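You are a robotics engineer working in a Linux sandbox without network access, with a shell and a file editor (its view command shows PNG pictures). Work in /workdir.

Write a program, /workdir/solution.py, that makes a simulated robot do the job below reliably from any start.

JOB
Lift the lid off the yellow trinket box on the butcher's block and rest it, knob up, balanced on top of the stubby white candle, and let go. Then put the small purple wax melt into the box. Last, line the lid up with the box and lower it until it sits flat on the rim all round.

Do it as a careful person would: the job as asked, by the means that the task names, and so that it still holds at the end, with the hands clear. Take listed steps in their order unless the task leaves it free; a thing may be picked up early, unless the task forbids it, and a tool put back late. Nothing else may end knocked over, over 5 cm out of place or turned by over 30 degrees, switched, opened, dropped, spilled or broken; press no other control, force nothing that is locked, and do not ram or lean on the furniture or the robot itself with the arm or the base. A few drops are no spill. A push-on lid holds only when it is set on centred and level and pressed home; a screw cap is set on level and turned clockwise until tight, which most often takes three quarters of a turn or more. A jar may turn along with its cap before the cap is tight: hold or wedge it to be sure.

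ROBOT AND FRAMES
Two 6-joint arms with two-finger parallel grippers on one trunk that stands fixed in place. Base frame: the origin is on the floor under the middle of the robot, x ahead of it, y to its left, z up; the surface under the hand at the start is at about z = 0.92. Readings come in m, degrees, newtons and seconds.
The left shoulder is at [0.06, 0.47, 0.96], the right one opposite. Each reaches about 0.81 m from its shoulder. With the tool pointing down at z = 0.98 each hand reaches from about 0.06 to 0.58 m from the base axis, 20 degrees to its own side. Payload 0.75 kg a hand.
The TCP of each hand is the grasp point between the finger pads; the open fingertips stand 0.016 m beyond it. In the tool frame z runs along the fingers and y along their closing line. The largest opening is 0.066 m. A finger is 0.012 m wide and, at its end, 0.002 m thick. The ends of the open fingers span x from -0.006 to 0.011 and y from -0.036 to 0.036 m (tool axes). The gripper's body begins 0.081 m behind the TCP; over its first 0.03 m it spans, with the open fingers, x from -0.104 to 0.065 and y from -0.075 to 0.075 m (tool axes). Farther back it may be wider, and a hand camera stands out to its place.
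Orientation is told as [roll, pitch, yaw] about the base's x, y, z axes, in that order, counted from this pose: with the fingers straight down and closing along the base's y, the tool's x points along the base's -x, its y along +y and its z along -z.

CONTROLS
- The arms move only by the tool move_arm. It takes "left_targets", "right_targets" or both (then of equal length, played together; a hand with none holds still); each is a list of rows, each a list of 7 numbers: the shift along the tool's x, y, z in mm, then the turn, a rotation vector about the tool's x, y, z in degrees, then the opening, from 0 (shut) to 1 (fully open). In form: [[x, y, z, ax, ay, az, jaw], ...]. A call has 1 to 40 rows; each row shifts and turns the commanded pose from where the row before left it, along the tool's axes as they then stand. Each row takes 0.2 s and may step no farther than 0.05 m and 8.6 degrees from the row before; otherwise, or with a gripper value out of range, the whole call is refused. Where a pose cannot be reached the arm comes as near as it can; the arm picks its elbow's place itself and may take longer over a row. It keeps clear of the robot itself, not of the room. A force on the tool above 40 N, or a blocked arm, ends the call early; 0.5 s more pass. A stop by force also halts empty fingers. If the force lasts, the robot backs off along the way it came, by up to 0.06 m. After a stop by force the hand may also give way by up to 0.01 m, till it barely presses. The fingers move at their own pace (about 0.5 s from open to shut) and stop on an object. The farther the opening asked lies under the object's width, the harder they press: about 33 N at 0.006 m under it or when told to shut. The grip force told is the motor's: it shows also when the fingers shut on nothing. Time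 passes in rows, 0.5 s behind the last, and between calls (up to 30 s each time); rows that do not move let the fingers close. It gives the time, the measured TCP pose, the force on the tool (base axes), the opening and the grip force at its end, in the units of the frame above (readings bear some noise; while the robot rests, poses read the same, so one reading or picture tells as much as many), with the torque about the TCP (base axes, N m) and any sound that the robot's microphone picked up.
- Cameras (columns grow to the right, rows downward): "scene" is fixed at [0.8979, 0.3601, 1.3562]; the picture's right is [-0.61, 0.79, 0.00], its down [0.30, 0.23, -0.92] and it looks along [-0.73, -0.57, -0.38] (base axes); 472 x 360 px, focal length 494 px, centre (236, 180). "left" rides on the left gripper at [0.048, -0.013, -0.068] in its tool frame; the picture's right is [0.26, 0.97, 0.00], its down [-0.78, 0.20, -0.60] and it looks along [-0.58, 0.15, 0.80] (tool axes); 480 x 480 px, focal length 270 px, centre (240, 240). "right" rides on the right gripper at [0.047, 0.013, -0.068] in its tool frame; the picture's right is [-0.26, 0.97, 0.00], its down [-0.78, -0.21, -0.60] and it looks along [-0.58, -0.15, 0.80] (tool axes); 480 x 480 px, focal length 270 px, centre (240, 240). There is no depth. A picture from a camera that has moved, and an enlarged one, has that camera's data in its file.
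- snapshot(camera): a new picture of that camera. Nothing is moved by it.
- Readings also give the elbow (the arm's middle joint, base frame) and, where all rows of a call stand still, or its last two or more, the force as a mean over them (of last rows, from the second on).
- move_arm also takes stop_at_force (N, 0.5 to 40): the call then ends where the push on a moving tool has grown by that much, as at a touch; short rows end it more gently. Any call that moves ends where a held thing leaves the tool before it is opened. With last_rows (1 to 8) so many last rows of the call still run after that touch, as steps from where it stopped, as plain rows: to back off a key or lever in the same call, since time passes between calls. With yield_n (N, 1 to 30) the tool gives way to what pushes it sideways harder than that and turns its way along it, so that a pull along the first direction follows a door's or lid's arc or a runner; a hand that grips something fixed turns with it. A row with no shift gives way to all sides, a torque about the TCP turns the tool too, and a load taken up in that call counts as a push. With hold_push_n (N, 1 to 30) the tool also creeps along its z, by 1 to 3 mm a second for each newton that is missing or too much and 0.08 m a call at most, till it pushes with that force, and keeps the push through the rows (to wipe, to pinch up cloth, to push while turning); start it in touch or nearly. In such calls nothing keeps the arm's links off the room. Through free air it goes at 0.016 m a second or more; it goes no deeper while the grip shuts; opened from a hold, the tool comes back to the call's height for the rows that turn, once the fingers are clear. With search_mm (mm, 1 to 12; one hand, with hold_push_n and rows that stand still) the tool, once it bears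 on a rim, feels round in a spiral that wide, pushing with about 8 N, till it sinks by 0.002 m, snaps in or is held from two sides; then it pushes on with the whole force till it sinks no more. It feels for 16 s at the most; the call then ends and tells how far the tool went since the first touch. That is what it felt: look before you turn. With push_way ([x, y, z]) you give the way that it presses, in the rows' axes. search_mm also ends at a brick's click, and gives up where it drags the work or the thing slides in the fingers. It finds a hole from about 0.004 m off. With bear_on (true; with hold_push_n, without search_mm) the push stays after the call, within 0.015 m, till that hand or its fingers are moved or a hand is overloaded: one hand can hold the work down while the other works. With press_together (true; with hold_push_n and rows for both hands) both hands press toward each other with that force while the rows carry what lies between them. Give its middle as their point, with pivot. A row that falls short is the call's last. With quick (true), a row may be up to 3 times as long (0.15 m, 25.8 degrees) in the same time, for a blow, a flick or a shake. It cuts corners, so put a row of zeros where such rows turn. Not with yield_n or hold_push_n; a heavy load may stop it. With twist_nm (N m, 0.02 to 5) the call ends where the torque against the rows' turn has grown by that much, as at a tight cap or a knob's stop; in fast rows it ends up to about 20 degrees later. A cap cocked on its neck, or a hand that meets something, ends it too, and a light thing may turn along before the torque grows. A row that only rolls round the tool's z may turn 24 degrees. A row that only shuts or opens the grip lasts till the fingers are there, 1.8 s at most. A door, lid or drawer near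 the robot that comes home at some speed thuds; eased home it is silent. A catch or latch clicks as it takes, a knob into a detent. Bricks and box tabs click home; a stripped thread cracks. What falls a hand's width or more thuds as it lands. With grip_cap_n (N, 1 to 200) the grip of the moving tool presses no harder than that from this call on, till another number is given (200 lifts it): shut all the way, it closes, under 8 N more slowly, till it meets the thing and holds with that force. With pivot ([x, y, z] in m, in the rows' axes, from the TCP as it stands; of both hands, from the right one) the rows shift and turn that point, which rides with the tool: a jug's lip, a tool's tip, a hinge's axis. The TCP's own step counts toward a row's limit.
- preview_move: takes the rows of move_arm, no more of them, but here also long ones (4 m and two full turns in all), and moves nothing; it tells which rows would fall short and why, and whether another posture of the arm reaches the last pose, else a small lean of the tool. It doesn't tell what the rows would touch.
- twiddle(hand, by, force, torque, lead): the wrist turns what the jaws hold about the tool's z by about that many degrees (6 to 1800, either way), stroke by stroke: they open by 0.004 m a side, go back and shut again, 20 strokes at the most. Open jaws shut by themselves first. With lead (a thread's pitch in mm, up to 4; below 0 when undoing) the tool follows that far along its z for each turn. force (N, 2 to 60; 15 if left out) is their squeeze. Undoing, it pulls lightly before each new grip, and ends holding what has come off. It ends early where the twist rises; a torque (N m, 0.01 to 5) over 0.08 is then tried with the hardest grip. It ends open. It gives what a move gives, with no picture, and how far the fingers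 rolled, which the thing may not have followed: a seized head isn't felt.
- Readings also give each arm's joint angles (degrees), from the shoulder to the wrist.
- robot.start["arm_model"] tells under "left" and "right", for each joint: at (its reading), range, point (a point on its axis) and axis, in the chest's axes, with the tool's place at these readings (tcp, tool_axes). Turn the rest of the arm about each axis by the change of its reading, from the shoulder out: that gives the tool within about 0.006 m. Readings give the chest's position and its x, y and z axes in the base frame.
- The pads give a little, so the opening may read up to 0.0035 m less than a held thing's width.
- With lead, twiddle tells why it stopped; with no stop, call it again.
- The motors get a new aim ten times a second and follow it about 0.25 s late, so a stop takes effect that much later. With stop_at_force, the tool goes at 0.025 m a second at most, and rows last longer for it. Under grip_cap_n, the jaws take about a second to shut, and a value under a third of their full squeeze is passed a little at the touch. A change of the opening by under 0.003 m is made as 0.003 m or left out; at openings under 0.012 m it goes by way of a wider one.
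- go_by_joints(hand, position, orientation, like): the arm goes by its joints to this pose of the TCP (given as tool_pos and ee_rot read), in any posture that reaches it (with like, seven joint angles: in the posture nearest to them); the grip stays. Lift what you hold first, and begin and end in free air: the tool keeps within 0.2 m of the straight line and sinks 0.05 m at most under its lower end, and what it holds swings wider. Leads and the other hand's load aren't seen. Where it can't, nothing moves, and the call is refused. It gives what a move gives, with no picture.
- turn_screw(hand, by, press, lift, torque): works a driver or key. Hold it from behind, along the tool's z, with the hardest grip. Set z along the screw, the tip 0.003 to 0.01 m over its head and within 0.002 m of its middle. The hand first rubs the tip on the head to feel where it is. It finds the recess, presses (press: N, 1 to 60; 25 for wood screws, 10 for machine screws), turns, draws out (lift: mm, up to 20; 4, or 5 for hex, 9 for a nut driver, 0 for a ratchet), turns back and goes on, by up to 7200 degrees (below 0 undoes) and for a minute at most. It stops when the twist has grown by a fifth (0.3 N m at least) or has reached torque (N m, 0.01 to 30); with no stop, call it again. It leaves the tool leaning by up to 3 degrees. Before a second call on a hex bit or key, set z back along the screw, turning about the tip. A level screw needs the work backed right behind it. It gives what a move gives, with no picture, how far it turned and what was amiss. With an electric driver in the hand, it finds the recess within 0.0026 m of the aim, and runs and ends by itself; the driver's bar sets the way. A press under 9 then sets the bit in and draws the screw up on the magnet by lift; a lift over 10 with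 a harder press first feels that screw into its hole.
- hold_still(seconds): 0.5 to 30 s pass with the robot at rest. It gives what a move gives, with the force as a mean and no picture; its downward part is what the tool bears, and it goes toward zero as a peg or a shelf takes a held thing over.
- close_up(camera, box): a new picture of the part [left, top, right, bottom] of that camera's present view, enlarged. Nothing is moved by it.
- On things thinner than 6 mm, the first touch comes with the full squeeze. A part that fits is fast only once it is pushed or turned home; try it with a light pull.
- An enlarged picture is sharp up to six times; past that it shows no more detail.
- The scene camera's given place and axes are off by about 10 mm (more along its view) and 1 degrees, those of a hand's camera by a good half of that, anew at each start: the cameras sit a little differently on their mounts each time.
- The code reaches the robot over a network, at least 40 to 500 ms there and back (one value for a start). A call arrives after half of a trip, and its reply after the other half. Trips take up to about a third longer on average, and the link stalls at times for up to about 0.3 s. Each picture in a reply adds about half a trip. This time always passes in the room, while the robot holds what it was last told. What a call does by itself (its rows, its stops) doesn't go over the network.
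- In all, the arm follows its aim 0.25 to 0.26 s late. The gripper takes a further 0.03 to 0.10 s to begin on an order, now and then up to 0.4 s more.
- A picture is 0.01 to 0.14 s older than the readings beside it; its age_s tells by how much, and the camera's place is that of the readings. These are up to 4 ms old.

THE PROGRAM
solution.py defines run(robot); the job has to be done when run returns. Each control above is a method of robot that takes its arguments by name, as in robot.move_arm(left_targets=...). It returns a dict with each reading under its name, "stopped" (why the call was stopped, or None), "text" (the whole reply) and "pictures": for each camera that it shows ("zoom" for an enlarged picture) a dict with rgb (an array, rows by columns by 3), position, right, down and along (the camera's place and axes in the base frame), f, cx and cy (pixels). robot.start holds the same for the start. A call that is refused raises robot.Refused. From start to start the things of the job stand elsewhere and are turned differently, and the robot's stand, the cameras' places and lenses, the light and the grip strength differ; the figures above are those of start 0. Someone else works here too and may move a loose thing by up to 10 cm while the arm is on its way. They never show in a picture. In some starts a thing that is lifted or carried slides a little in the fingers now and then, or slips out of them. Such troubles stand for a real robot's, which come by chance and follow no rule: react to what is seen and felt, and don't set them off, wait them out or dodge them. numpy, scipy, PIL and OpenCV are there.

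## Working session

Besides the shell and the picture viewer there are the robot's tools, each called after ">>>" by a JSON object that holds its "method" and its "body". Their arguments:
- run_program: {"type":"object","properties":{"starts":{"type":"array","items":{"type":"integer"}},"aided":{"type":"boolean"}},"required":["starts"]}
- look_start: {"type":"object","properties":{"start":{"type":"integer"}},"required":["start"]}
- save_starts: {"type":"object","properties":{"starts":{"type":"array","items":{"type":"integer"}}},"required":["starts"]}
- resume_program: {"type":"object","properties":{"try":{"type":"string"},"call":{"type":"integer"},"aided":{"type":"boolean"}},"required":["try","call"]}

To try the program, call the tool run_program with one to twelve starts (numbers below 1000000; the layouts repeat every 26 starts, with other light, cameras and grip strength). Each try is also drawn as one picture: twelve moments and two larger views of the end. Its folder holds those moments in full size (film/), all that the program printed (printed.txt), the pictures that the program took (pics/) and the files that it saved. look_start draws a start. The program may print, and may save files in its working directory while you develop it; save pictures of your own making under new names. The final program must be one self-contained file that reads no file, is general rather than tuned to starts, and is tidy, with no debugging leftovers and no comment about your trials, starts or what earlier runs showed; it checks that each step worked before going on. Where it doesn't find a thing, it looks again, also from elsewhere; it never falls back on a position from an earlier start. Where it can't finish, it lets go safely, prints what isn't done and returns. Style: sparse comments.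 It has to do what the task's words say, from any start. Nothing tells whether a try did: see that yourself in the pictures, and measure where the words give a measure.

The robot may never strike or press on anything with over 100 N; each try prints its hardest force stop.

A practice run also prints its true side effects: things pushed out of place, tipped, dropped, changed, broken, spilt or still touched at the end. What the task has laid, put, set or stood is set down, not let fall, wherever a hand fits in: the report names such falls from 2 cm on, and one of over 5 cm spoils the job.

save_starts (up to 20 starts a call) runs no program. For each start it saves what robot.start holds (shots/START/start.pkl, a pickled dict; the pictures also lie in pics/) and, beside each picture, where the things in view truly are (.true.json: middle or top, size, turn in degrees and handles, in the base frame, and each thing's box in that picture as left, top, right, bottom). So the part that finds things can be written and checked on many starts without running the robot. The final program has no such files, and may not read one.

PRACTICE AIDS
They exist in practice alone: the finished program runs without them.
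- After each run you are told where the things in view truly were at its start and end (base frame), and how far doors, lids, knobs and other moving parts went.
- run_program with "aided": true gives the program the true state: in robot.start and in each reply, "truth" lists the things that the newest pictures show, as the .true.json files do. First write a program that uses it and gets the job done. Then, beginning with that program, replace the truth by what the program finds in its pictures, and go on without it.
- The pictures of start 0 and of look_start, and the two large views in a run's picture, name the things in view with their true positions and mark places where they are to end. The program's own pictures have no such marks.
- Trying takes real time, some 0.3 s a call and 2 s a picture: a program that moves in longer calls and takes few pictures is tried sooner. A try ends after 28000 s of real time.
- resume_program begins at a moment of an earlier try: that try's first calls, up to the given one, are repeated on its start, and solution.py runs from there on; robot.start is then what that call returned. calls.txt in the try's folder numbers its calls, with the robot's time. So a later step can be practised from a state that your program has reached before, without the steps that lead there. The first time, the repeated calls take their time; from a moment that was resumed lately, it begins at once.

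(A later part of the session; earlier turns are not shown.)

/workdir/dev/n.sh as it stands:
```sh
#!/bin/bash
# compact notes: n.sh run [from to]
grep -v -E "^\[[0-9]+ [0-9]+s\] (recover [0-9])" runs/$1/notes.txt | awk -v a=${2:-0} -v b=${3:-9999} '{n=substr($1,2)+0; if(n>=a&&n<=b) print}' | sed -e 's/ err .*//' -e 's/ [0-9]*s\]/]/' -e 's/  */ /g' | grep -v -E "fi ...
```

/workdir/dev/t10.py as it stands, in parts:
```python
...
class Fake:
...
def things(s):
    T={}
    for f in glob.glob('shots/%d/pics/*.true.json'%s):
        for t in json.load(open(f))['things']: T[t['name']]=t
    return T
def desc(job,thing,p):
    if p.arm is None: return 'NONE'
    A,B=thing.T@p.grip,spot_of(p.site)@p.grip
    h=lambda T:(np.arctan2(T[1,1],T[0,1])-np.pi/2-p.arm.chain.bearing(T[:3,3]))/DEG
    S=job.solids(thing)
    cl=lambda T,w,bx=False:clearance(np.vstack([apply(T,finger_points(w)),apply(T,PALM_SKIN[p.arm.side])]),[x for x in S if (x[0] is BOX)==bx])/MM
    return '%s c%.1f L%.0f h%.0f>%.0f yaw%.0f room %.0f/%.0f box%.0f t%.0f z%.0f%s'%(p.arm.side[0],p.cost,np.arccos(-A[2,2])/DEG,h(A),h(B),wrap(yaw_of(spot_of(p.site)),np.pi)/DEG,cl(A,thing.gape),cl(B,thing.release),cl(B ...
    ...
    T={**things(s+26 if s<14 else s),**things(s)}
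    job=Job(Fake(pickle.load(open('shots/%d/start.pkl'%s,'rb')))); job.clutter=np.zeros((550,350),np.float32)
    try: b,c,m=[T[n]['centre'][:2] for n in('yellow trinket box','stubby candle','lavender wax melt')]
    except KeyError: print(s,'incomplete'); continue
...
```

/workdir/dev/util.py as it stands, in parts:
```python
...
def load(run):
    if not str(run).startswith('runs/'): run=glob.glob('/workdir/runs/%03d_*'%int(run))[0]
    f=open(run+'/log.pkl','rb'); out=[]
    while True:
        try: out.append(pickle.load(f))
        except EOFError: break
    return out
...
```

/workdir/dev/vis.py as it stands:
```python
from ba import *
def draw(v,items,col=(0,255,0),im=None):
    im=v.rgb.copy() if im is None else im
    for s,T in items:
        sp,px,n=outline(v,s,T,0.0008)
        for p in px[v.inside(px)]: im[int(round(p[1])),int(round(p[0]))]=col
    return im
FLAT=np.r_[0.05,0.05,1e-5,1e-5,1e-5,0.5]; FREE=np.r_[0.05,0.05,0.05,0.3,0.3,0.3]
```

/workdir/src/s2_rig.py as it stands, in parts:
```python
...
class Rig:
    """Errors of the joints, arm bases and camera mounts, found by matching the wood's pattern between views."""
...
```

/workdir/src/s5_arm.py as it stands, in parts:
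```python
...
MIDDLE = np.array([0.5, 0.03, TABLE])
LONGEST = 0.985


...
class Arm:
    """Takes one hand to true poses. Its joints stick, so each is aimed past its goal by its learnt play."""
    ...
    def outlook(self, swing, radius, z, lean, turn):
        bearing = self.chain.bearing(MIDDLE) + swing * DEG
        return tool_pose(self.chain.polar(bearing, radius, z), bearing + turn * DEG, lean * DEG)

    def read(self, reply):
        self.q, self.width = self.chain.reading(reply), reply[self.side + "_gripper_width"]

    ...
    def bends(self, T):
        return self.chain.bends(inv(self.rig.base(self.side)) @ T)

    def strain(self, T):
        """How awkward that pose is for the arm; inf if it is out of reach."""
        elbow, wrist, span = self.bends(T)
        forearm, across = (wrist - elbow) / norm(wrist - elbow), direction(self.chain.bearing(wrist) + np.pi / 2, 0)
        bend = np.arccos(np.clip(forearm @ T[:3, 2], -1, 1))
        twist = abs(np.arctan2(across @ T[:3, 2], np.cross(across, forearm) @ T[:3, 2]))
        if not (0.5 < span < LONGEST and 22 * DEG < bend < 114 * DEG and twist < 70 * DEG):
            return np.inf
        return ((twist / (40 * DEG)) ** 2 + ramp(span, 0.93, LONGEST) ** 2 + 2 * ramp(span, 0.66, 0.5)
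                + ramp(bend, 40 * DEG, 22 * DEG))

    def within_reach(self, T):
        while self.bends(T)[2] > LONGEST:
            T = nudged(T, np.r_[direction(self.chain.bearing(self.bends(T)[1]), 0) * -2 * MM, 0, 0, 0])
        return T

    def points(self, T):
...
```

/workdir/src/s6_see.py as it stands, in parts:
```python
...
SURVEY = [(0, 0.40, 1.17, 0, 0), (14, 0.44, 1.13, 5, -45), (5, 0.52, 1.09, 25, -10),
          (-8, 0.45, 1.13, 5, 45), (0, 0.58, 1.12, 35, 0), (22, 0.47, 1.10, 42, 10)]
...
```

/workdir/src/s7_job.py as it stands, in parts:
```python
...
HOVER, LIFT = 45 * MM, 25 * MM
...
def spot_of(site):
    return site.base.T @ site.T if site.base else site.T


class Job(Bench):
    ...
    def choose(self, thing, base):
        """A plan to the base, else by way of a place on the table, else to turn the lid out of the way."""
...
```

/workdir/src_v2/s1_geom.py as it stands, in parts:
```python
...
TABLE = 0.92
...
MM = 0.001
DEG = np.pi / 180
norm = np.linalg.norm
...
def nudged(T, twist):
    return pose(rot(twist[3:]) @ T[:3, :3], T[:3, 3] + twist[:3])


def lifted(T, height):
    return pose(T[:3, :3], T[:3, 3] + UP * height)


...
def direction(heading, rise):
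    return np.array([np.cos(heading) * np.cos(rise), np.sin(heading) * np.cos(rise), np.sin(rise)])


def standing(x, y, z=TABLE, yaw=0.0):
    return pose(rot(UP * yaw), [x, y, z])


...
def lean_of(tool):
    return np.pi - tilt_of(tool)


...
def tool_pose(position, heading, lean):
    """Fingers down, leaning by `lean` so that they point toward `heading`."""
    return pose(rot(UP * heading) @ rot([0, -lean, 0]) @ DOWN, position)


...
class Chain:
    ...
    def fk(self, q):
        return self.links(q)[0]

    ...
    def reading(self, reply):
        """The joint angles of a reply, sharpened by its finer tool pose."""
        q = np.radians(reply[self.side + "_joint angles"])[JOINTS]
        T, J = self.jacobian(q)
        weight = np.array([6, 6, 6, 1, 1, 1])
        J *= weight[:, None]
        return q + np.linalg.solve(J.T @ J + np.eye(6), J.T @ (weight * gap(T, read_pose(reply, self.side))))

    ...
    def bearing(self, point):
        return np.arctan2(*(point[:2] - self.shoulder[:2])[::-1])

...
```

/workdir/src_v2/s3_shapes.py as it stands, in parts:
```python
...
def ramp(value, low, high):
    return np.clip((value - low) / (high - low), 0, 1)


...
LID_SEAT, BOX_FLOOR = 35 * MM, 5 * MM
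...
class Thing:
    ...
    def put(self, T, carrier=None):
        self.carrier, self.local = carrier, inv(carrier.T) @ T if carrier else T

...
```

```bash
cd /workdir && dev/n.sh 014_start40 0 75; dev/n.sh 014_start40 340 420 | tail -22; python dev/replay.py runs/014_start40
```

```text
[31] search 1.1s closed box q 0.99 cov 555 (544.8 127.0 920.0) yaw -0.0 tilt 0.0
[31] search 0.5s candle q 0.98 cov 129 (453.6 361.3 920.0) yaw 0.0 tilt 0.0
[31] search 0.5s wax melt q 0.82 cov 159 (359.9 -40.8 920.0) yaw 0.0 tilt 0.0
[31] choose 6.2s lid left c23.9 L25 h5>-15 to (453.6 361.3 1005.0) yaw -0.0 tilt 0.0
[36] fit box q 0.92 cov 42 n3 (544.6 126.6 920.0) yaw -0.0 tilt 0.0 d (-0.2 -0.4 -0.0) (0.0 -0.0 0.0)
[36] fit lid q 0.95 cov 61 n3 (544.8 127.4 955.2) yaw -0.1 tilt 0.1 d (-0.0 0.4 0.2) (0.0 -0.1 -0.1)
[39] lower 0.0s off (0.2 -0.0 0.1)(0.1 -0.0 -0.1)
[40] fit lid q 0.75 cov 10 n1 (544.4 127.7 954.9) yaw -0.1 tilt 0.1 d (-0.4 0.3 -0.3) (0.0 0.0 -0.0)
[42] set_jaws 0.0s left to 0: 16.6 at (543.8 128.0 996.0)
[43] pick 1.0s width 16.6
[49] fit box q 0.80 cov 27 n3 (544.5 128.7 920.0) yaw -0.1 tilt 0.0 d (-0.3 1.6 -0.0) (0.0 0.0 -0.0)
[49] fit lid* q 0.78 cov 18 n3 (451.9 361.2 1033.5) yaw 0.3 tilt 0.7 d (0.8 0.1 -0.2) (0.0 0.1 0.2)
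[52] lower 0.0s off (-0.3 0.1 0.9)(-0.1 0.1 0.1)
[55] fit box q 0.86 cov 23 n3 (545.2 127.4 920.0) yaw -0.0 tilt 0.0 d (0.4 0.3 -0.0) (-0.0 -0.0 0.0)
[55] fit lid* q 0.63 cov 18 n3 (452.5 362.3 1013.8) yaw 0.0 tilt 0.1 d (0.3 0.1 -0.2) (0.0 -0.0 -0.0)
[55] place raised Setback('not where it was expected: candle')
[62] fit box q 0.93 cov 95 n3 (544.7 127.2 920.0) yaw 0.2 tilt 0.0 d (-0.1 0.2 -0.0) (0.0 0.0 0.2)
[62] search 0.3s candle none
[66] fit box q 0.93 cov 94 n3 (544.6 127.2 920.0) yaw 0.2 tilt 0.0 d (-0.2 0.2 -0.0) (0.0 0.0 0.2)
[66] search 0.5s candle q 0.93 cov 79 (453.3 361.4 920.0) yaw 0.0 tilt 0.0
[66] choose 5.4s lid left c23.1 L25 h-15>0 to (453.3 361.4 1005.0) yaw 15.0 tilt 0.0
[71] fit box q 0.78 cov 11 n3 (543.2 127.5 920.0) yaw 1.9 tilt 0.0 d (-1.6 0.4 -0.0) (-0.0 0.0 2.0)
[71] fit lid* q 0.77 cov 21 n3 (453.9 362.5 1031.6) yaw 15.1 tilt 0.6 d (-0.3 -0.1 0.1) (-0.1 -0.0 -0.0)
[75] lower 0.0s off (-0.5 -0.8 -1.2)(-0.2 0.2 -0.1)
[375] search 0.3s candle none
[379] fit box q 0.94 cov 76 n3 (543.6 124.5 920.0) yaw -0.1 tilt 0.0 d (-1.2 -2.5 -0.0) (0.0 -0.0 -0.1)
[379] search 0.5s candle q 0.96 cov 80 (453.9 357.8 920.0) yaw 0.0 tilt 0.0
[379] choose 5.1s lid left c21.9 L26 h1>1 to (453.9 357.8 1005.0) yaw 15.0 tilt 0.0
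[384] fit box q 0.50 cov 18 n3 (543.8 126.0 920.0) yaw 1.7 tilt 0.0 d (-1.0 -1.0 -0.0) (0.0 0.0 1.7)
[384] fit lid* q 0.78 cov 23 n3 (454.3 358.8 1031.8) yaw 15.0 tilt 0.5 d (0.1 -0.4 -0.2) (0.2 -0.1 -0.1)
[387] lower 0.0s off (-0.6 0.9 -0.1)(0.3 -0.1 0.0)
[390] fit box q 0.64 cov 13 n3 (543.1 124.9 920.0) yaw -0.5 tilt 0.0 d (-1.7 -2.2 -0.0) (0.0 0.0 -0.5)
[390] fit lid* q 0.73 cov 23 n3 (452.9 359.6 1013.1) yaw 15.0 tilt 0.4 d (-0.1 0.4 0.3) (0.1 -0.1 0.0)
[390] place raised Setback('not where it was expected: candle')
[390] choose 0.1s lid left c6.8 L26 h1>18 to (480.0 0.0 920.0) yaw 0.0 tilt 0.0
[396] fit box q 0.90 cov 27 n3 (544.0 124.8 920.0) yaw -0.9 tilt 0.0 d (-0.8 -2.3 -0.0) (0.0 -0.0 -0.8)
[396] fit lid* q 0.89 cov 37 n3 (481.3 1.0 946.9) yaw 0.4 tilt 0.6 d (-0.0 0.5 -0.3) (-0.0 -0.2 0.1)
[396] place raised Setback('not where it was expected: candle')
[396] choose 0.1s lid left c6.9 L26 h18>18 to (480.0 0.0 920.0) yaw 0.0 tilt 0.0
[402] fit box q 0.87 cov 24 n3 (544.0 125.2 920.0) yaw -0.7 tilt 0.0 d (-0.8 -1.8 -0.0) (0.0 -0.0 -0.7)
[402] fit lid* q 0.90 cov 36 n3 (480.7 0.6 952.3) yaw 0.3 tilt 0.8 d (0.5 0.2 -0.4) (0.1 -0.1 0.1)
[402] place raised Setback('not where it was expected: candle')
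[402] choose 0.1s lid left c6.9 L27 h18>18 to (480.0 0.0 920.0) yaw 0.0 tilt 0.0
[408] fit box q 0.85 cov 24 n3 (544.0 125.3 920.0) yaw -0.7 tilt 0.0 d (-0.8 -1.7 -0.0) (0.0 -0.0 -0.7)
[408] fit lid* q 0.88 cov 43 n3 (481.0 4.8 953.8) yaw 0.2 tilt 7.1 d (1.4 3.2 -0.6) (6.5 -2.9 0.2)
[408] place raised Setback('not where it was expected: candle')
[(36, ['lid']), (40, ['lid']), (49, ['lid', 'candle']), (55, ['lid', 'candle']), (62, []), (66, []), (71, ['lid', 'candle']), (78, ['lid', 'candle']), (85, []), (89, []), (95, ['lid', 'candle']), (102, ['lid', 'candle']), (109, []), (113, []), (118, ['lid', 'candle']), (125, ['lid', 'candle']), (132, []), (136, []), (142, ['lid', 'candle']), (148, ['lid', 'candle']), (155, []), (159, []), (164, ['lid', 'candle']), (170, ['lid', 'candle']), (177, []), (181, []), (186, ['lid', 'candle']), (191, ['lid', 'candle']), (198, []), (202, []), (207, ['lid', 'candle']), (214, ['lid', 'candle']), (221, []), (225, []), (230, ['lid', 'candle']), (236, ['lid', 'candle']), (243, []), (247, []), (252, ['lid', 'candle']), (259, ['lid', 'candle']), (266, []), (270, []), (275, ['lid', 'candle']), (282, ['lid', 'candle']), (289, []), (293, []), (298, ['lid', 'candle']), (304, ['lid', 'candle']), (311, []), (315, []), (320, ['lid', 'candle']), (325, ['lid', 'candle']), (332, []), (336, []), (341, ['lid', 'candle']), (347, ['lid', 'candle']), (354, []), (358, []), (363, ['lid', 'candle']), (368, ['lid', 'candle']), (375, []), (379, []), (384, ['lid', 'candle']), (390, ['lid', 'candle']), (396, ['lid']), (402, ['lid']), (408, ['lid'])]
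```

```bash
cd /workdir && dev/n.sh 014_start48 | grep -v "fit " | cut -c1-150
```

```text
[32] search 1.5s closed box q 0.96 cov 743 (491.3 -67.5 920.0) yaw 0.1 tilt 0.0
[32] search 0.8s candle q 0.96 cov 465 (434.6 94.3 920.0) yaw 0.0 tilt 0.0
[32] search 0.5s wax melt q 0.89 cov 103 (344.4 -78.0 919.6) yaw 0.0 tilt 0.0
[32] choose 5.3s lid left c12.6 L45 h6>0 to (434.6 94.3 1005.0) yaw 0.1 tilt 0.0
[41] lower 0.0s off (-1.0 -0.6 -1.0)(0.1 0.1 -0.2)
[44] set_jaws 0.0s left to 0: 16.6 at (486.4 -65.8 993.8)
[45] pick 1.1s width 16.6
[54] lower 0.0s off (0.9 0.9 1.2)(0.1 0.1 0.2)
[58] lower 0.0s off (-0.3 -0.6 0.4)(-0.0 -0.1 0.1)
[59] touch_down 0.0s off (-0.3 -1.1 0.0)(-0.3 -0.2 -0.0)
[61] set_jaws 0.0s left to 36: 35.8 at (430.9 95.6 1044.7)
[65] place 2.9s RESULT lid on candle (-0.4 -1.2 85.1) yaw 0.0 tilt 0.3
[65] choose 0.4s wax melt right c2.3 L20 h6>47 to (491.3 -63.2 925.0) yaw 30.1 tilt 0.0
[74] lower 0.0s off (-0.6 0.4 -0.7)(0.1 0.1 0.1)
[77] set_jaws 0.0s right to 0: 32.6 at (343.1 -78.0 939.6)
[78] pick 0.9s width 32.6
[88] lower 0.0s off (0.1 -0.8 1.0)(-0.1 0.1 -0.2)
[92] lower 0.0s off (-0.1 -0.0 -0.5)(0.1 0.1 -0.1)
[95] touch_down 0.0s off (0.6 0.9 0.1)(0.2 -0.2 -0.0)
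[97] set_jaws 0.0s right to 41: 40.6 at (491.0 -61.1 946.2)
[101] place 3.0s RESULT lid on candle (-0.4 -1.2 85.1) yaw 0.0 tilt 0.3; wax melt on box (0.9 6.0 4.9) yaw 30.4 tilt 0.0
[101] choose 0.2s lid left c4.5 L45 h0>6 to (490.3 -67.2 955.0) yaw -0.3 tilt 0.0
[111] lower 0.0s off (-0.3 -0.4 -0.8)(-0.1 0.1 -0.3)
[114] set_jaws 0.0s left to 0: 16.6 at (429.5 95.9 1042.9)
[115] pick 1.2s width 16.6
[117] place raised Setback('the left arm stopped: stopped in row 15 (left hand): the force on the tool passed its limit at 40 N (the readings are from
[120] choose 0.0s lid left c1.0 L45 h7>6 to (490.3 -67.2 955.0) yaw -0.3 tilt 0.0
[122] place raised Setback('the left arm stopped: stopped in row 6 (left hand): the force on the tool passed its limit at 40 N (the readings are from 
[125] choose 0.0s lid left c1.0 L44 h6>6 to (490.3 -67.2 955.0) yaw -0.3 tilt 0.0
[127] place raised Setback('the left arm stopped: stopped in row 6 (left hand): the force on the tool passed its limit at 40 N (the readings are from 
[130] choose 0.0s lid left c1.0 L45 h6>6 to (490.3 -67.2 955.0) yaw -0.3 tilt 0.0
[132] place raised Setback('the left arm stopped: stopped in row 3 (left hand): the force on the tool passed its limit at 40 N (the readings are from 
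[135] choose 0.0s lid left c1.0 L43 h6>6 to (490.3 -67.2 955.0) yaw -0.3 tilt 0.0
[137] place raised Setback('the left arm stopped: stopped in row 6 (left hand): the force on the tool passed its limit at 40 N (the readings are from 
[140] choose 0.0s lid left c1.0 L45 h7>6 to (490.3 -67.2 955.0) yaw -0.3 tilt 0.0
[142] place raised Setback('the left arm stopped: stopped in row 3 (left hand): the force on the tool passed its limit at 40 N (the readings are from 
[144] choose 0.0s lid left c1.0 L44 h7>6 to (490.3 -67.2 955.0) yaw -0.3 tilt 0.0
[146] place raised Setback('the left arm stopped: stopped in row 6 (left hand): the force on the tool passed its limit at 40 N (the readings are from 
[149] choose 0.0s lid left c1.0 L44 h6>6 to (490.3 -67.2 955.0) yaw -0.3 tilt 0.0
[151] place raised Setback('the left arm stopped: stopped in row 6 (left hand): the force on the tool passed its limit at 40 N (the readings are from 
[154] choose 0.0s lid left c1.0 L44 h6>6 to (490.3 -67.2 955.0) yaw -0.3 tilt 0.0
[156] place raised Setback('the left arm stopped: stopped in row 6 (left hand): the force on the tool passed its limit at 40 N (the readings are from 
[159] choose 0.0s lid left c1.0 L44 h6>6 to (490.3 -67.2 955.0) yaw -0.3 tilt 0.0
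[161] place raised Setback('the left arm stopped: stopped in row 6 (left hand): the force on the tool passed its limit at 40 N (the readings are from 
[164] choose 0.0s lid left c1.0 L45 h6>6 to (490.3 -67.2 955.0) yaw -0.3 tilt 0.0
[166] place raised Setback('the left arm stopped: stopped in row 5 (left hand): the force on the tool passed its limit at 40 N (the readings are from 
[168] choose 0.0s lid left c1.0 L45 h6>6 to (490.3 -67.2 955.0) yaw -0.3 tilt 0.0
[175] lower 0.0s off (-0.3 -0.3 -1.0)(0.3 -0.1 0.0)
[178] lower 0.0s off (-0.6 -0.1 1.0)(0.3 -0.3 -0.1)
[180] touch_down 0.0s off (-0.7 -0.3 0.5)(0.2 -0.3 -0.5)
[182] set_jaws 0.0s left to 36: 35.8 at (486.2 -65.1 993.4)
[186] place 3.7s RESULT lid on box (-0.6 0.2 35.1) yaw -0.5 tilt 0.2; wax melt on box (0.9 6.0 4.9) yaw 30.4 tilt 0.0
```

View /workdir/runs/014_start48/film.png

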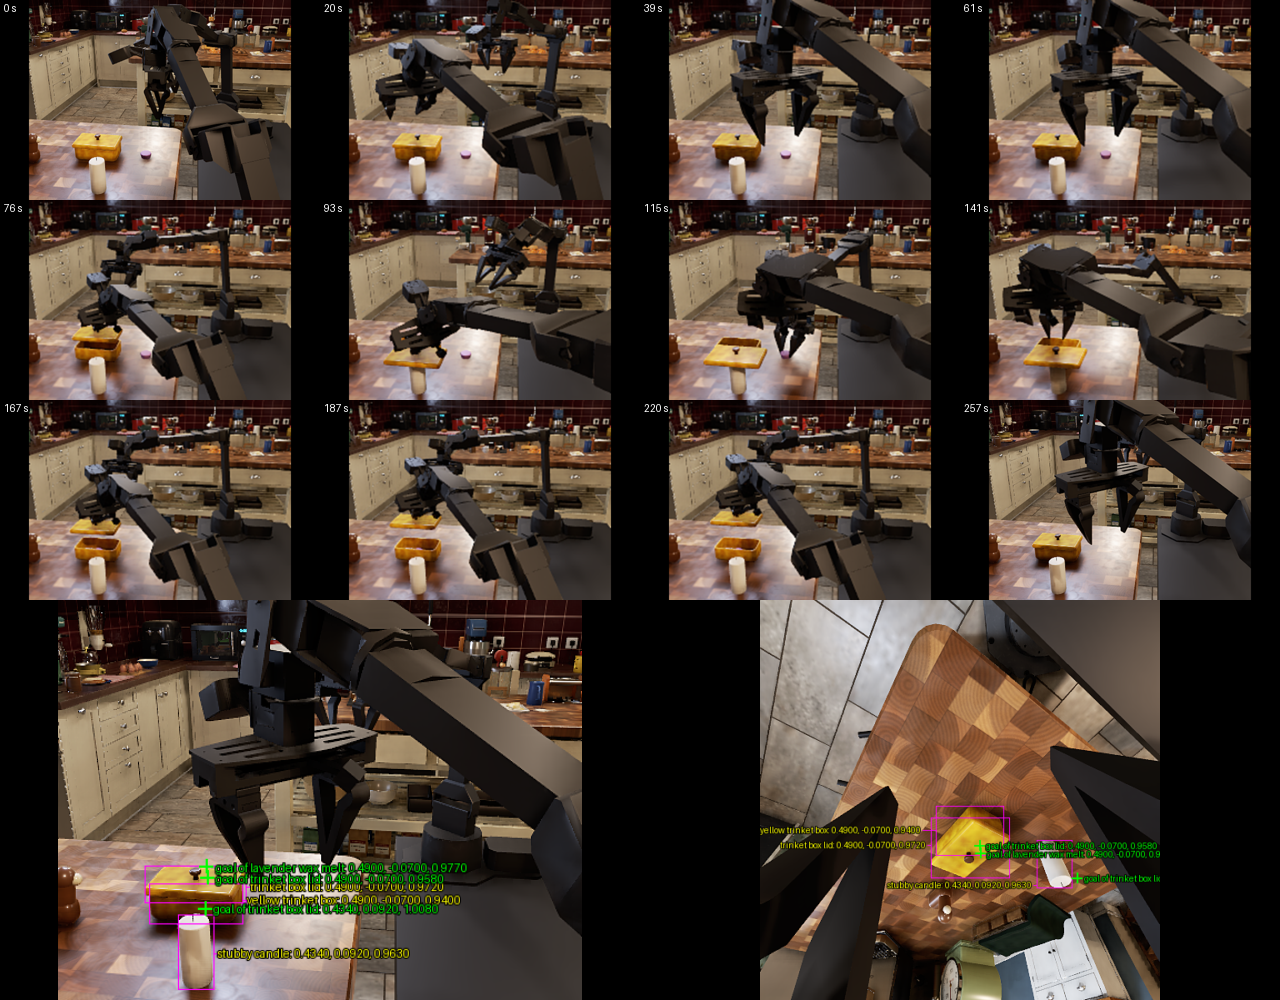

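```bash
cd /workdir && cat > dev/t23.py <<'E'
from replay import *
L=load('runs/014_start48'); rig=Rig(L[0][2]); ch=rig.chain['left']
for i in list(range(34,47))+list(range(115,128))+list(range(165,181)):
    n,k,r=L[i]
    if 'left_tool_pos' not in r: continue
    q=ch.reading(r); T=ch.fk(q)
    print(i,n[:4],[(a[:1],len(b)) for a,b in k.items() if 'targets' in a],np.round(r['left_tool_pos'],3),np.degrees(q).round(0),'span %.3f'%ch.bends(T)[2],r['left_contact_force'],'STOP' if r['stopped'] else '')
print(L[117][2]['text'][:900])
# force vs span over all runs
import glob
rows=[]
for run in sorted(glob.glob('runs/01[234]_*')):
    L=load(run); rig=Rig(L[0][2])
    for n,k,r in L:
        if n=='move_arm':
            s='left' if 'left_targets' in k else 'right'; ch=rig.chain[s]
            rows.append((ch.bends(ch.fk(ch.reading(r)))[2],norm(r[s+'_contact_force']),'48' in run))
rows=np.array(rows)
for lo,hi in ((0,.7),(.7,.8),(.8,.9),(.9,.93),(.93,.95),(.95,.96),(.96,.97),(.97,.98),(.98,1)):
    m=(rows[:,0]>=lo)&(rows[:,0]<hi); print(lo,hi,m.sum(),np.percentile(rows[m,1],[50,90,99,100]).round(0))
E
python dev/t23.py
```

```text
34 move [('l', 22)] [ 0.49 -0.07  1.04] [52. 42. 41. -4. 52. 11.] span 0.966 [4.6, -5.7, 7.5] 
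38 move [('l', 6)] [ 0.49 -0.07  1.01] [52. 42. 46. -5. 47. 12.] span 0.954 [20.2, -26.4, 5.5] 
39 move [('l', 3)] [ 0.49 -0.06  1.  ] [52. 42. 50. -5. 44. 12.] span 0.945 [21.0, -27.5, 3.8] 
40 move [('l', 3)] [ 0.49 -0.06  1.  ] [52. 41. 50. -5. 43. 12.] span 0.942 [19.5, -27.7, 3.7] 
41 move [('l', 3)] [ 0.49 -0.06  1.  ] [52. 41. 50. -5. 43. 12.] span 0.942 [9.8, -12.1, -5.0] 
43 move [('l', 1)] [ 0.49 -0.06  1.  ] [52. 41. 50. -5. 43. 12.] span 0.942 [2.3, -1.3, -1.0] 
44 move [('l', 2)] [ 0.49 -0.06  1.  ] [52. 41. 50. -5. 43. 12.] span 0.942 [3.0, -2.8, 0.3] 
45 move [('l', 6)] [ 0.49 -0.06  1.02] [52. 42. 45. -4. 49. 11.] span 0.958 [-20.2, 25.9, -10.6] 
46 move [('r', 12)] [ 0.49 -0.06  1.02] [52. 42. 44. -4. 49. 11.] span 0.958 [-14.7, 20.5, -6.0] 
115 move [('l', 6)] [0.43 0.1  1.07] [44.  5. 94.  4. 36.  0.] span 0.753 [1.4, -3.7, -9.1] 
116 move [('r', 9)] [0.43 0.1  1.07] [44.  5. 93.  4. 36.  0.] span 0.753 [2.1, -2.7, -8.2] 
117 move [('l', 19)] [ 0.49 -0.06  1.05] [52. 43. 37. -3. 56. 10.] span 0.975 [-20.8, 27.5, -10.3] STOP
118 hold [] [ 0.49 -0.06  1.05] [52. 43. 37. -3. 56. 10.] span 0.975 [-20.0, 26.4, -11.6] 
119 move [('l', 6)] [ 0.49 -0.06  1.07] [52. 43. 32. -3. 60. 10.] span 0.983 [-14.6, 18.9, -13.0] 
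120 hold [] [ 0.49 -0.06  1.07] [52. 43. 32. -3. 60. 10.] span 0.983 [-12.7, 17.3, -11.3] 
121 move [('r', 3)] [ 0.49 -0.06  1.08] [52. 43. 32. -3. 60. 10.] span 0.983 [-12.1, 14.4, -11.3] 
122 move [('l', 10)] [ 0.49 -0.06  1.05] [52. 43. 37. -3. 56. 10.] span 0.974 [-18.3, 22.6, -11.1] STOP
123 hold [] [ 0.49 -0.06  1.05] [52. 43. 37. -3. 56. 10.] span 0.974 [-17.7, 21.5, -10.3] 
124 move [('l', 6)] [ 0.48 -0.06  1.07] [52. 43. 33. -3. 60.  9.] span 0.981 [-4.4, 5.9, -9.2] 
125 hold [] [ 0.48 -0.06  1.07] [52. 43. 33. -3. 60.  9.] span 0.982 [-2.8, 2.4, -9.1] 
126 move [('r', 3)] [ 0.48 -0.06  1.07] [52. 43. 33. -3. 60.  9.] span 0.982 [-2.2, 2.8, -8.3] 
127 move [('l', 9)] [ 0.49 -0.06  1.05] [52. 42. 38. -2. 55.  9.] span 0.972 [-20.7, 25.6, -11.5] STOP
165 move [('r', 3)] [ 0.48 -0.06  1.09] [52. 42. 31. -2. 61.  9.] span 0.985 [-18.7, 23.6, -10.7] 
166 move [('l', 11)] [ 0.48 -0.06  1.07] [52. 42. 35. -2. 59.  9.] span 0.979 [-16.4, 21.4, -12.2] STOP
167 hold [] [ 0.48 -0.06  1.08] [52. 41. 34. -2. 59.  9.] span 0.980 [-16.2, 21.2, -13.0] 
168 hold [] [ 0.48 -0.06  1.08] [52. 41. 34. -2. 59.  9.] span 0.980 [-15.6, 18.8, -10.9] 
169 move [('r', 3)] [ 0.48 -0.06  1.08] [52. 42. 34. -2. 59.  9.] span 0.980 [-12.0, 16.7, -9.5] 
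170 move [('l', 10)] [ 0.49 -0.06  1.02] [52. 41. 47. -3. 47. 11.] span 0.953 [19.4, -24.6, 5.0] 
174 move [('l', 3)] [ 0.49 -0.06  1.01] [52. 41. 49. -2. 46. 10.] span 0.947 [17.9, -23.5, 0.1] 
175 move [('l', 3)] [ 0.49 -0.06  1.  ] [52. 41. 49. -3. 45. 11.] span 0.945 [23.0, -28.9, 3.3] 
179 move [('l', 4)] [ 0.49 -0.06  1.  ] [52. 41. 50. -3. 44. 11.] span 0.943 [3.2, -4.8, 1.7] 
180 move [('l', 3)] [ 0.49 -0.06  1.  ] [52. 41. 51. -3. 43. 11.] span 0.941 [7.9, -12.7, 5.5] 
time_s: 165.6
left_tool_pos: [0.4884, -0.0623, 1.0462]
left_ee_rot: [-5.6, -43.9, -40.2]
left_contact_force: [-20.8, 27.5, -10.3]
left_ft_torque: [-0.33, -0.17, 0.03]
left_gripper_width: 0.0166
left_grip_force: 32.6
left_joint angles: [51.9, 43.2, 0.0, 36.9, -3.0, 55.8, 10.0]
left_elbow: [0.2139, 0.2739, 1.1381]
right_tool_pos: [0.4731, -0.221, 1.092]
right_ee_rot: [5.9, -47.9, 71.9]
right_contact_force: [-2.0, -0.8, -1.5]
right_ft_torque: [0.03, -0.16, -0.16]
right_gripper_width: 0.0659
right_grip_force: 0.1
right_joint angles: [14.9, 8.1, 0.0, 86.4, 46.4, 68.5, -70.8]
right_elbow: [0.1581, -0.4438, 1.2489]
left joints allow a turn about the tool's z of: [180.0, -160.0]
chest position: [0.0001, -0.0001, 0.9599]
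chest axes: [[1.0, 0.0, 0.0], [0.0, 1.0, 0.0], [0.0, 0.0, 1.0]]
stops so far: 1, the hardest at 40 N
stopped in row 15 (left hand): the force on the tool passed its limit at 40 N
0 0.7 113 [ 7. 15. 17. 18.]
0.7 0.8 402 [ 9. 18. 20. 21.]
0.8 0.9 668 [12. 21. 25. 27.]
0.9 0.93 400 [16. 29. 31. 33.]
0.93 0.95 543 [24. 31. 35. 37.]
0.95 0.96 152 [28. 35. 37. 37.]
0.96 0.97 85 [30. 35. 38. 38.]
0.97 0.98 63 [32. 35. 39. 40.]
0.98 1 83 [30. 36. 38. 38.]
```

```bash
cd /workdir && grep -E "^\[(49|55|71|78) " runs/014_start40/notes.txt | grep candle | cut -c1-140; python dev/replay.py runs/014_start40 49 55
```

```text
[49 96s]    fit candle   q 0.55 cov   4 n3 (452.6 362.2 920.0) yaw 0.0 tilt 0.0 d (-1.0 0.9 0.0) (0.0 0.0 0.0) err (0.6 0.5 0.0) (0.0 0.0 0.
[55 102s]    fit candle   q 0.46 cov   3 n3 (452.3 362.3 920.0) yaw 0.0 tilt 0.0 d (-0.3 0.2 0.0) (0.0 0.0 0.0) err (0.9 0.6 0.0) (0.0 0.0 0
[55 102s] place raised Setback('not where it was expected: candle')
[71 131s]    fit candle   q 0.55 cov   4 n3 (452.4 362.0 920.0) yaw 0.0 tilt 0.0 d (-0.8 0.6 0.0) (0.0 0.0 0.0) err (0.6 0.5 0.0) (0.0 0.0 0
[78 139s]    fit candle   q 0.48 cov   3 n3 (452.2 362.2 920.0) yaw 0.0 tilt 0.0 d (-0.3 0.2 0.0) (0.0 0.0 0.0) err (0.8 0.6 0.0) (0.0 0.0 0
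[78 139s] place raised Setback('not where it was expected: candle')
```

View /workdir/v.png

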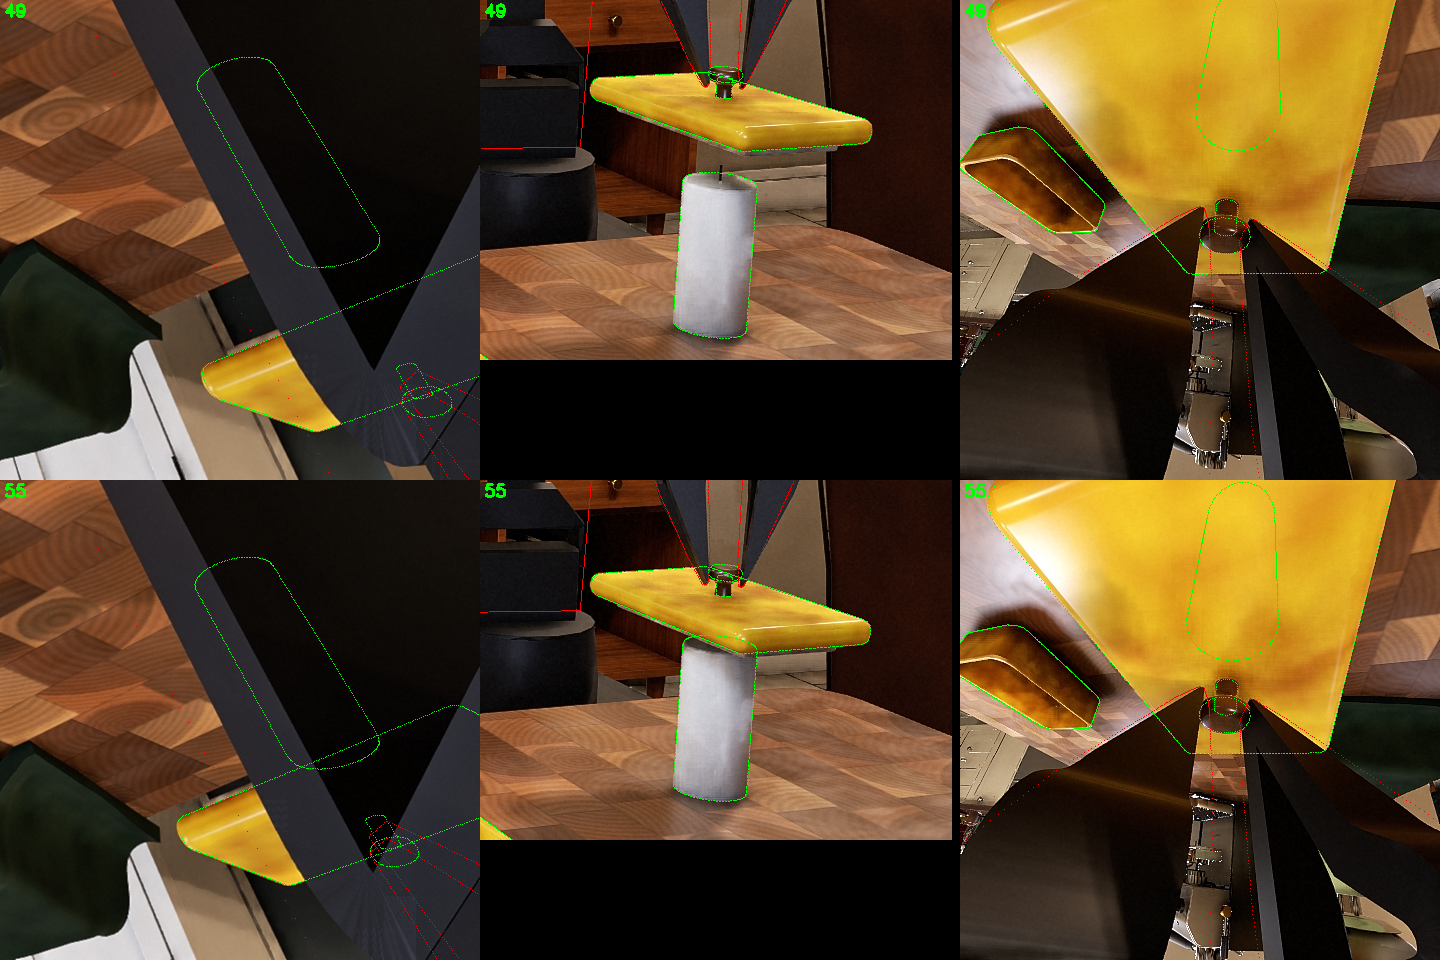

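```bash
cd /workdir && cat > dev/t24.py <<'E'
from replay import *
import glob
for run in sorted(glob.glob('runs/01[234]_*')):
    L=load(run); rig=Rig(L[0][2]); rows=[]
    for n,k,r in L:
        if n=='move_arm':
            s='left' if 'left_targets' in k else 'right'; ch=rig.chain[s]
            rows.append((ch.bends(ch.fk(ch.reading(r)))[2],norm(r[s+'_contact_force']),s=='left'))
    rows=np.array(rows); o=[]
    for lo,hi in ((.8,.88),(.88,.91),(.91,.93),(.93,.945),(.945,.96),(.96,1)):
        m=(rows[:,0]>=lo)&(rows[:,0]<hi); o.append('%3.0f'%rows[m,1].max() if m.any() else '  -')
    print('%-12s'%run[5:],' '.join(o),'max span %.3f'%rows[:,0].max())
E
python dev/t24.py; python - <<'E'
import sys; sys.path.insert(0,'/workdir/dev')
from replay import *
L=load('runs/014_start48'); ch=Rig(L[0][2]).chain['left']; print(ch.length,ch.hand,ch.shoulder)
E
```

```text
012_start0    21  24  29  29  32  36 max span 0.983
012_start25   25  25  31  35  36  37 max span 0.985
012_start5    18  28  29  32  30  33 max span 0.978
012_start8    19  22  26  31  32  31 max span 0.985
013_start11   21  22  30  29  36  38 max span 0.985
013_start14   22  28  31  32  31  34 max span 0.986
013_start15   20  24  30  31  37  32 max span 0.983
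013_start16   20  22  31  33  36  39 max span 0.983
013_start17   18  16  30  33  35  36 max span 0.984
013_start18   26  24  32  33  36  38 max span 0.988
013_start2    22  27  31  32  35  38 max span 0.987
013_start20   20  10  28  32  33  33 max span 0.987
013_start3    22  25  27  31  28  34 max span 0.984
013_start4    21  15  31  33  36  38 max span 0.985
013_start6    22  28  28  32  34  33 max span 0.984
013_start9    20  26  29  31  31  32 max span 0.985
014_start40   22  28  30  31  29  38 max span 0.986
014_start41   20  23  29  30  34  36 max span 0.983
014_start42   20  23  30  33  34  40 max span 0.987
014_start43   20  22  30  31  35  36 max span 0.982
014_start44   25  29  33  34  37  36 max span 0.986
014_start45   17  27  30  31  33  34 max span 0.987
014_start46   20  25  29  31  33  32 max span 0.978
014_start47   23  27  30  31  32  30 max span 0.985
014_start48   23  11   -  35  37  37 max span 0.986
014_start49   20  22   -  33  36  36 max span 0.984
014_start50   18  21  22  33  35  33 max span 0.985
014_start51   22  15   -  35  35  36 max span 0.984
0.6058446363607983 0.1997168495645773 [0.06 0.47 0.96]
```

```bash
cd /workdir && python - <<'E'
import sys; sys.path.insert(0,'/workdir/dev')
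from t10 import *
job=Job(Fake(pickle.load(open('shots/0/start.pkl','rb'))))
for arm,k in zip(job.arms,(1,-1)):
    print([round(arm.bends(arm.outlook(s*k,r,z,l,t*k))[2],3) for s,r,z,l,t in SURVEY], round(arm.bends(arm.home)[2],3))
    print([round(arm.bends(arm.outlook(s*k,r,z,l,t*k))[2],3) for s,r,z,l,t in [(0,0.37,1.17,0,0),(0,0.40,1.16,5,0),(14,0.43,1.13,8,-45),(-8,0.44,1.13,10,45),(0,0.57,1.12,40,0)]])
E
cat > dev/t25.py <<'E'
from t10 import *
import t10, ba
ba.__dict__['LONGEST']=float(sys.argv[1])
def strain(self,T):
    elbow, wrist, span = self.bends(T)
    forearm, across = (wrist - elbow) / norm(wrist - elbow), direction(self.chain.bearing(wrist) + np.pi / 2, 0)
    bend = np.arccos(np.clip(forearm @ T[:3, 2], -1, 1))
    twist = abs(np.arctan2(across @ T[:3, 2], np.cross(across, forearm) @ T[:3, 2]))
    if not (0.5 < span < ba.LONGEST and 22 * DEG < bend < 114 * DEG and twist < 70 * DEG): return np.inf
    return ((twist / (40 * DEG)) ** 2 + 3*ramp(span, 0.88, 0.97) ** 2 + 2 * ramp(span, 0.66, 0.5) + ramp(bend, 40 * DEG, 22 * DEG))
Arm.strain=strain
for s in range(26):
    T={**things(s+26 if s<14 else s),**things(s)}
    job=Job(Fake(pickle.load(open('shots/%d/start.pkl'%s,'rb')))); job.clutter=np.zeros((550,350),np.float32)
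    b,c,m=[T[n]['centre'][:2] for n in('yellow trinket box','stubby candle','lavender wax melt')]
    job.box.put(standing(*b)); job.lid.put(lifted(job.box.T,LID_SEAT)); job.candle.put(standing(*c)); job.melt.put(standing(*m))
    out=[]
    for th,base in ((job.lid,job.candle),(job.melt,job.box),(job.lid,job.box)):
        try: p=job.choose(th,base)
        except GiveUp: out.append('GIVEUP'); break
        A,B=th.T@p.grip,spot_of(p.site)@p.grip; top=max(A[2,3],B[2,3])+0.03
        sp=max(p.arm.bends(lifted(X,max(HOVER,top-X[2,3])))[2] for X in (A,B))
        out.append('%s L%.0f sp%.3f'%(p.arm.side[0],lean_of(A)/DEG,sp)+(' '+desc(job,th,p).split('room')[1] if th is job.melt else '')+('' if p.site.base else ' TABLE')); th.put(spot_of(p.site) if th is job.lid else standing(*spot_of(p.site)[:2,3]))
    print(s,' | '.join(out),flush=True)
E
(python dev/t25.py 0.95 > /tmp/a.txt 2>&1 & python dev/t25.py 0.97 > /tmp/b.txt 2>&1; wait); cat /tmp/a.txt; diff /tmp/a.txt /tmp/b.txt | grep '^>'
```

```text
[np.float64(0.945), np.float64(0.932), np.float64(0.885), np.float64(0.945), np.float64(0.935), np.float64(0.735)] 0.858
[np.float64(0.911), np.float64(0.912), np.float64(0.91), np.float64(0.915), np.float64(0.893)]
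[np.float64(0.945), np.float64(0.932), np.float64(0.885), np.float64(0.945), np.float64(0.935), np.float64(0.734)] 0.858
[np.float64(0.911), np.float64(0.912), np.float64(0.91), np.float64(0.915), np.float64(0.893)]
0 r L35 sp0.913 | r L25 sp0.925  34/54 box7 t10 z8 | r L35 sp0.913
1 l L50 sp0.968 | r L25 sp0.913  248/142 box9 t10 z8 | l L50 sp0.968
2 l L45 sp0.910 | l L25 sp0.945  100/19 box5 t10 z8 | l L45 sp0.910
3 r L40 sp0.905 | r L25 sp0.925  47/44 box7 t10 z8 | r L40 sp0.905
4 l L40 sp0.917 | l L30 sp0.930  202/100 box6 t10 z8 | l L40 sp0.917
5 l L35 sp0.916 | r L15 sp0.879  225/201 box135 t0 z0 TABLE TABLE | l L35 sp0.916
6 l L40 sp0.920 | l L30 sp0.930  133/47 box6 t10 z8 | l L40 sp0.920
7 l L35 sp0.941 | l L40 sp0.946  203/44 box3 t10 z8 | l L35 sp0.941
8 l L35 sp0.942 | r L40 sp0.947  285/98 box6 t20 z11 | l L35 sp0.942
9 l L40 sp0.918 | l L30 sp0.930  238/50 box6 t10 z8 | l L40 sp0.918
10 l L50 sp0.967 | r L25 sp0.912  277/155 box9 t10 z8 | l L50 sp0.967
11 l L35 sp0.941 | r L40 sp0.947  289/144 box6 t20 z11 | l L35 sp0.941
12 l L35 sp0.903 | l L20 sp0.917  288/41 box11 t0 z5 | l L35 sp0.903
13 l L45 sp0.920 | l L35 sp0.945  149/25 box5 t10 z8 | l L45 sp0.920
14 l L30 sp0.934 | l L25 sp0.916  249/124 box7 t10 z8 | l L30 sp0.934
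15 l L35 sp0.941 | r L40 sp0.948  258/120 box6 t20 z11 | l L35 sp0.941
16 l L30 sp0.930 | l L20 sp0.923  30/22 box8 t10 z8 | l L30 sp0.930
17 l L45 sp0.935 | r L40 sp0.948  168/24 box6 t20 z11 | l L45 sp0.935
18 l L30 sp0.926 | l L10 sp0.947  102/13 box6 t10 z8 | l L30 sp0.926
19 l L35 sp0.892 | l L20 sp0.923  143/36 box11 t10 z8 | l L35 sp0.892
20 l L35 sp0.947 | l L40 sp0.942  115/20 box6 t20 z11 | l L35 sp0.947
21 l L20 sp0.937 | l L25 sp0.908  165/59 box9 t0 z5 | l L20 sp0.937
22 l L50 sp0.968 | r L25 sp0.912  81/64 box9 t10 z8 | l L50 sp0.968
23 l L50 sp0.968 | r L25 sp0.912  259/166 box9 t10 z8 | l L50 sp0.968
24 r L50 sp0.948 | r L25 sp0.925  103/68 box7 t10 z8 | r L50 sp0.948
25 l L35 sp0.960 | l L30 sp0.949  36/7 box4 t10 z8 | l L35 sp0.960
> 2 l L45 sp0.910 | l L20 sp0.963  98/25 box7 t10 z8 | l L45 sp0.910
> 5 l L35 sp0.916 | l L15 sp0.965  215/11 box5 t20 z11 | l L35 sp0.916
> 7 l L35 sp0.941 | r L35 sp0.969  247/101 box5 t10 z8 | l L35 sp0.941
> 8 l L35 sp0.942 | r L35 sp0.969  291/107 box5 t10 z8 | l L35 sp0.942
> 11 l L35 sp0.941 | r L35 sp0.969  284/151 box5 t10 z8 | l L35 sp0.941
> 13 l L40 sp0.926 | r L35 sp0.969  190/67 box5 t10 z8 | l L40 sp0.926
> 15 l L35 sp0.941 | r L35 sp0.969  250/128 box5 t10 z8 | l L35 sp0.941
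> 17 l L45 sp0.935 | r L35 sp0.969  169/28 box5 t10 z8 | l L45 sp0.935
```

```bash
cd /workdir && python - <<'E'
import sys; sys.path.insert(0,'/workdir/dev')
from t10 import *
job=Job(Fake(pickle.load(open('shots/14/start.pkl','rb'))))
arm=job.arms[1]; point=np.array([.4536,.3613,1.0175])
for distance,slope in product((0.33,0.4,0.5,0.6,0.7),(15,22,30,38)):
    heading=arm.chain.bearing(point); eye=point-distance*direction(heading,-slope*DEG)
    T=tool_pose(eye,heading,(78-slope)*DEG)@standing(*-job.rig.mount[arm.side][:3,3])
    print(distance,slope,'span %.2f strain %.1f z %.2f'%(arm.bends(T)[2],arm.strain(T),T[2,3]))
E
```

```text
0.33 15 span 0.93 strain 0.5 z 1.12
0.33 22 span 1.00 strain inf z 1.14
0.33 30 span 1.10 strain inf z 1.17
0.33 38 span 1.20 strain inf z 1.20
0.4 15 span 0.84 strain 0.8 z 1.13
0.4 22 span 0.93 strain 0.0 z 1.17
0.4 30 span 1.05 strain inf z 1.21
0.4 38 span 1.17 strain inf z 1.24
0.5 15 span 0.74 strain 0.8 z 1.16
0.5 22 span 0.85 strain 0.0 z 1.21
0.5 30 span 0.99 strain inf z 1.26
0.5 38 span 1.14 strain inf z 1.30
0.6 15 span 0.66 strain 0.6 z 1.19
0.6 22 span 0.80 strain 0.0 z 1.24
0.6 30 span 0.97 strain 0.5 z 1.31
0.6 38 span 1.13 strain inf z 1.37
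0.7 15 span 0.61 strain 0.6 z 1.21
0.7 22 span 0.78 strain 0.0 z 1.28
0.7 30 span 0.97 strain 0.5 z 1.36
0.7 38 span 1.15 strain inf z 1.43
```

```bash
cd /workdir && cat > dev/ed.py <<'E'
def sub(path,a,b):
    s=open(path).read(); assert s.count(a)==1,(path,a,s.count(a)); open(path,'w').write(s.replace(a,b))
E
python - <<'E'
import sys; sys.path.insert(0,'dev')
from ed import sub
p='src/s5_arm.py'
sub(p,"LONGEST = 0.985\n","# Near full stretch the joints' friction alone reads as a force that can stop the arm.\nLONG, LONGEST = 0.93, 0.966\n")
sub(p,"""        return ((twist / (40 * DEG)) ** 2 + ramp(span, 0.93, LONGEST) ** 2 + 2 * ramp(span, 0.66, 0.5)
""","""        return ((twist / (40 * DEG)) ** 2 + 3 * ramp(span, 0.88, LONGEST) ** 2 + 2 * ramp(span, 0.66, 0.5)
""")
sub(p,"""    def within_reach(self, T):
        while self.bends(T)[2] > LONGEST:
            T = nudged(T, np.r_[direction(self.chain.bearing(self.bends(T)[1]), 0) * -2 * MM, 0, 0, 0])
        return T
""","""    def within_reach(self, poses):
        \"\"\"The poses, drawn back toward the shoulder where they overstretch the arm.\"\"\"
        limit = max(LONG, min(self.bends(T)[2] for T in poses))
        drawn = []
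        for T in poses:
            while self.bends(T)[2] > limit:
                T = nudged(T, np.r_[direction(self.chain.bearing(self.bends(T)[1]), 0) * -MM, 0, 0, 0])
            drawn.append(T)
        return drawn
""")
E
grep -n "within_reach" src/*.py
```

```text
src/s5_arm.py:56:    def within_reach(self, poses):
src/s6_see.py:63:            across = [arm.within_reach(T) for T in [A] + between(A, B, (16 if arm.load else 28) * MM, 5 * DEG)]
src/s7_job.py:180:        arm.ease(arm.within_reach(lifted(arm.T, HOVER)))
src/s7_job.py:193:                arm.ease(arm.within_reach(lifted(arm.T, min(LIFT, CRUISE - arm.T[2, 3]))))
```

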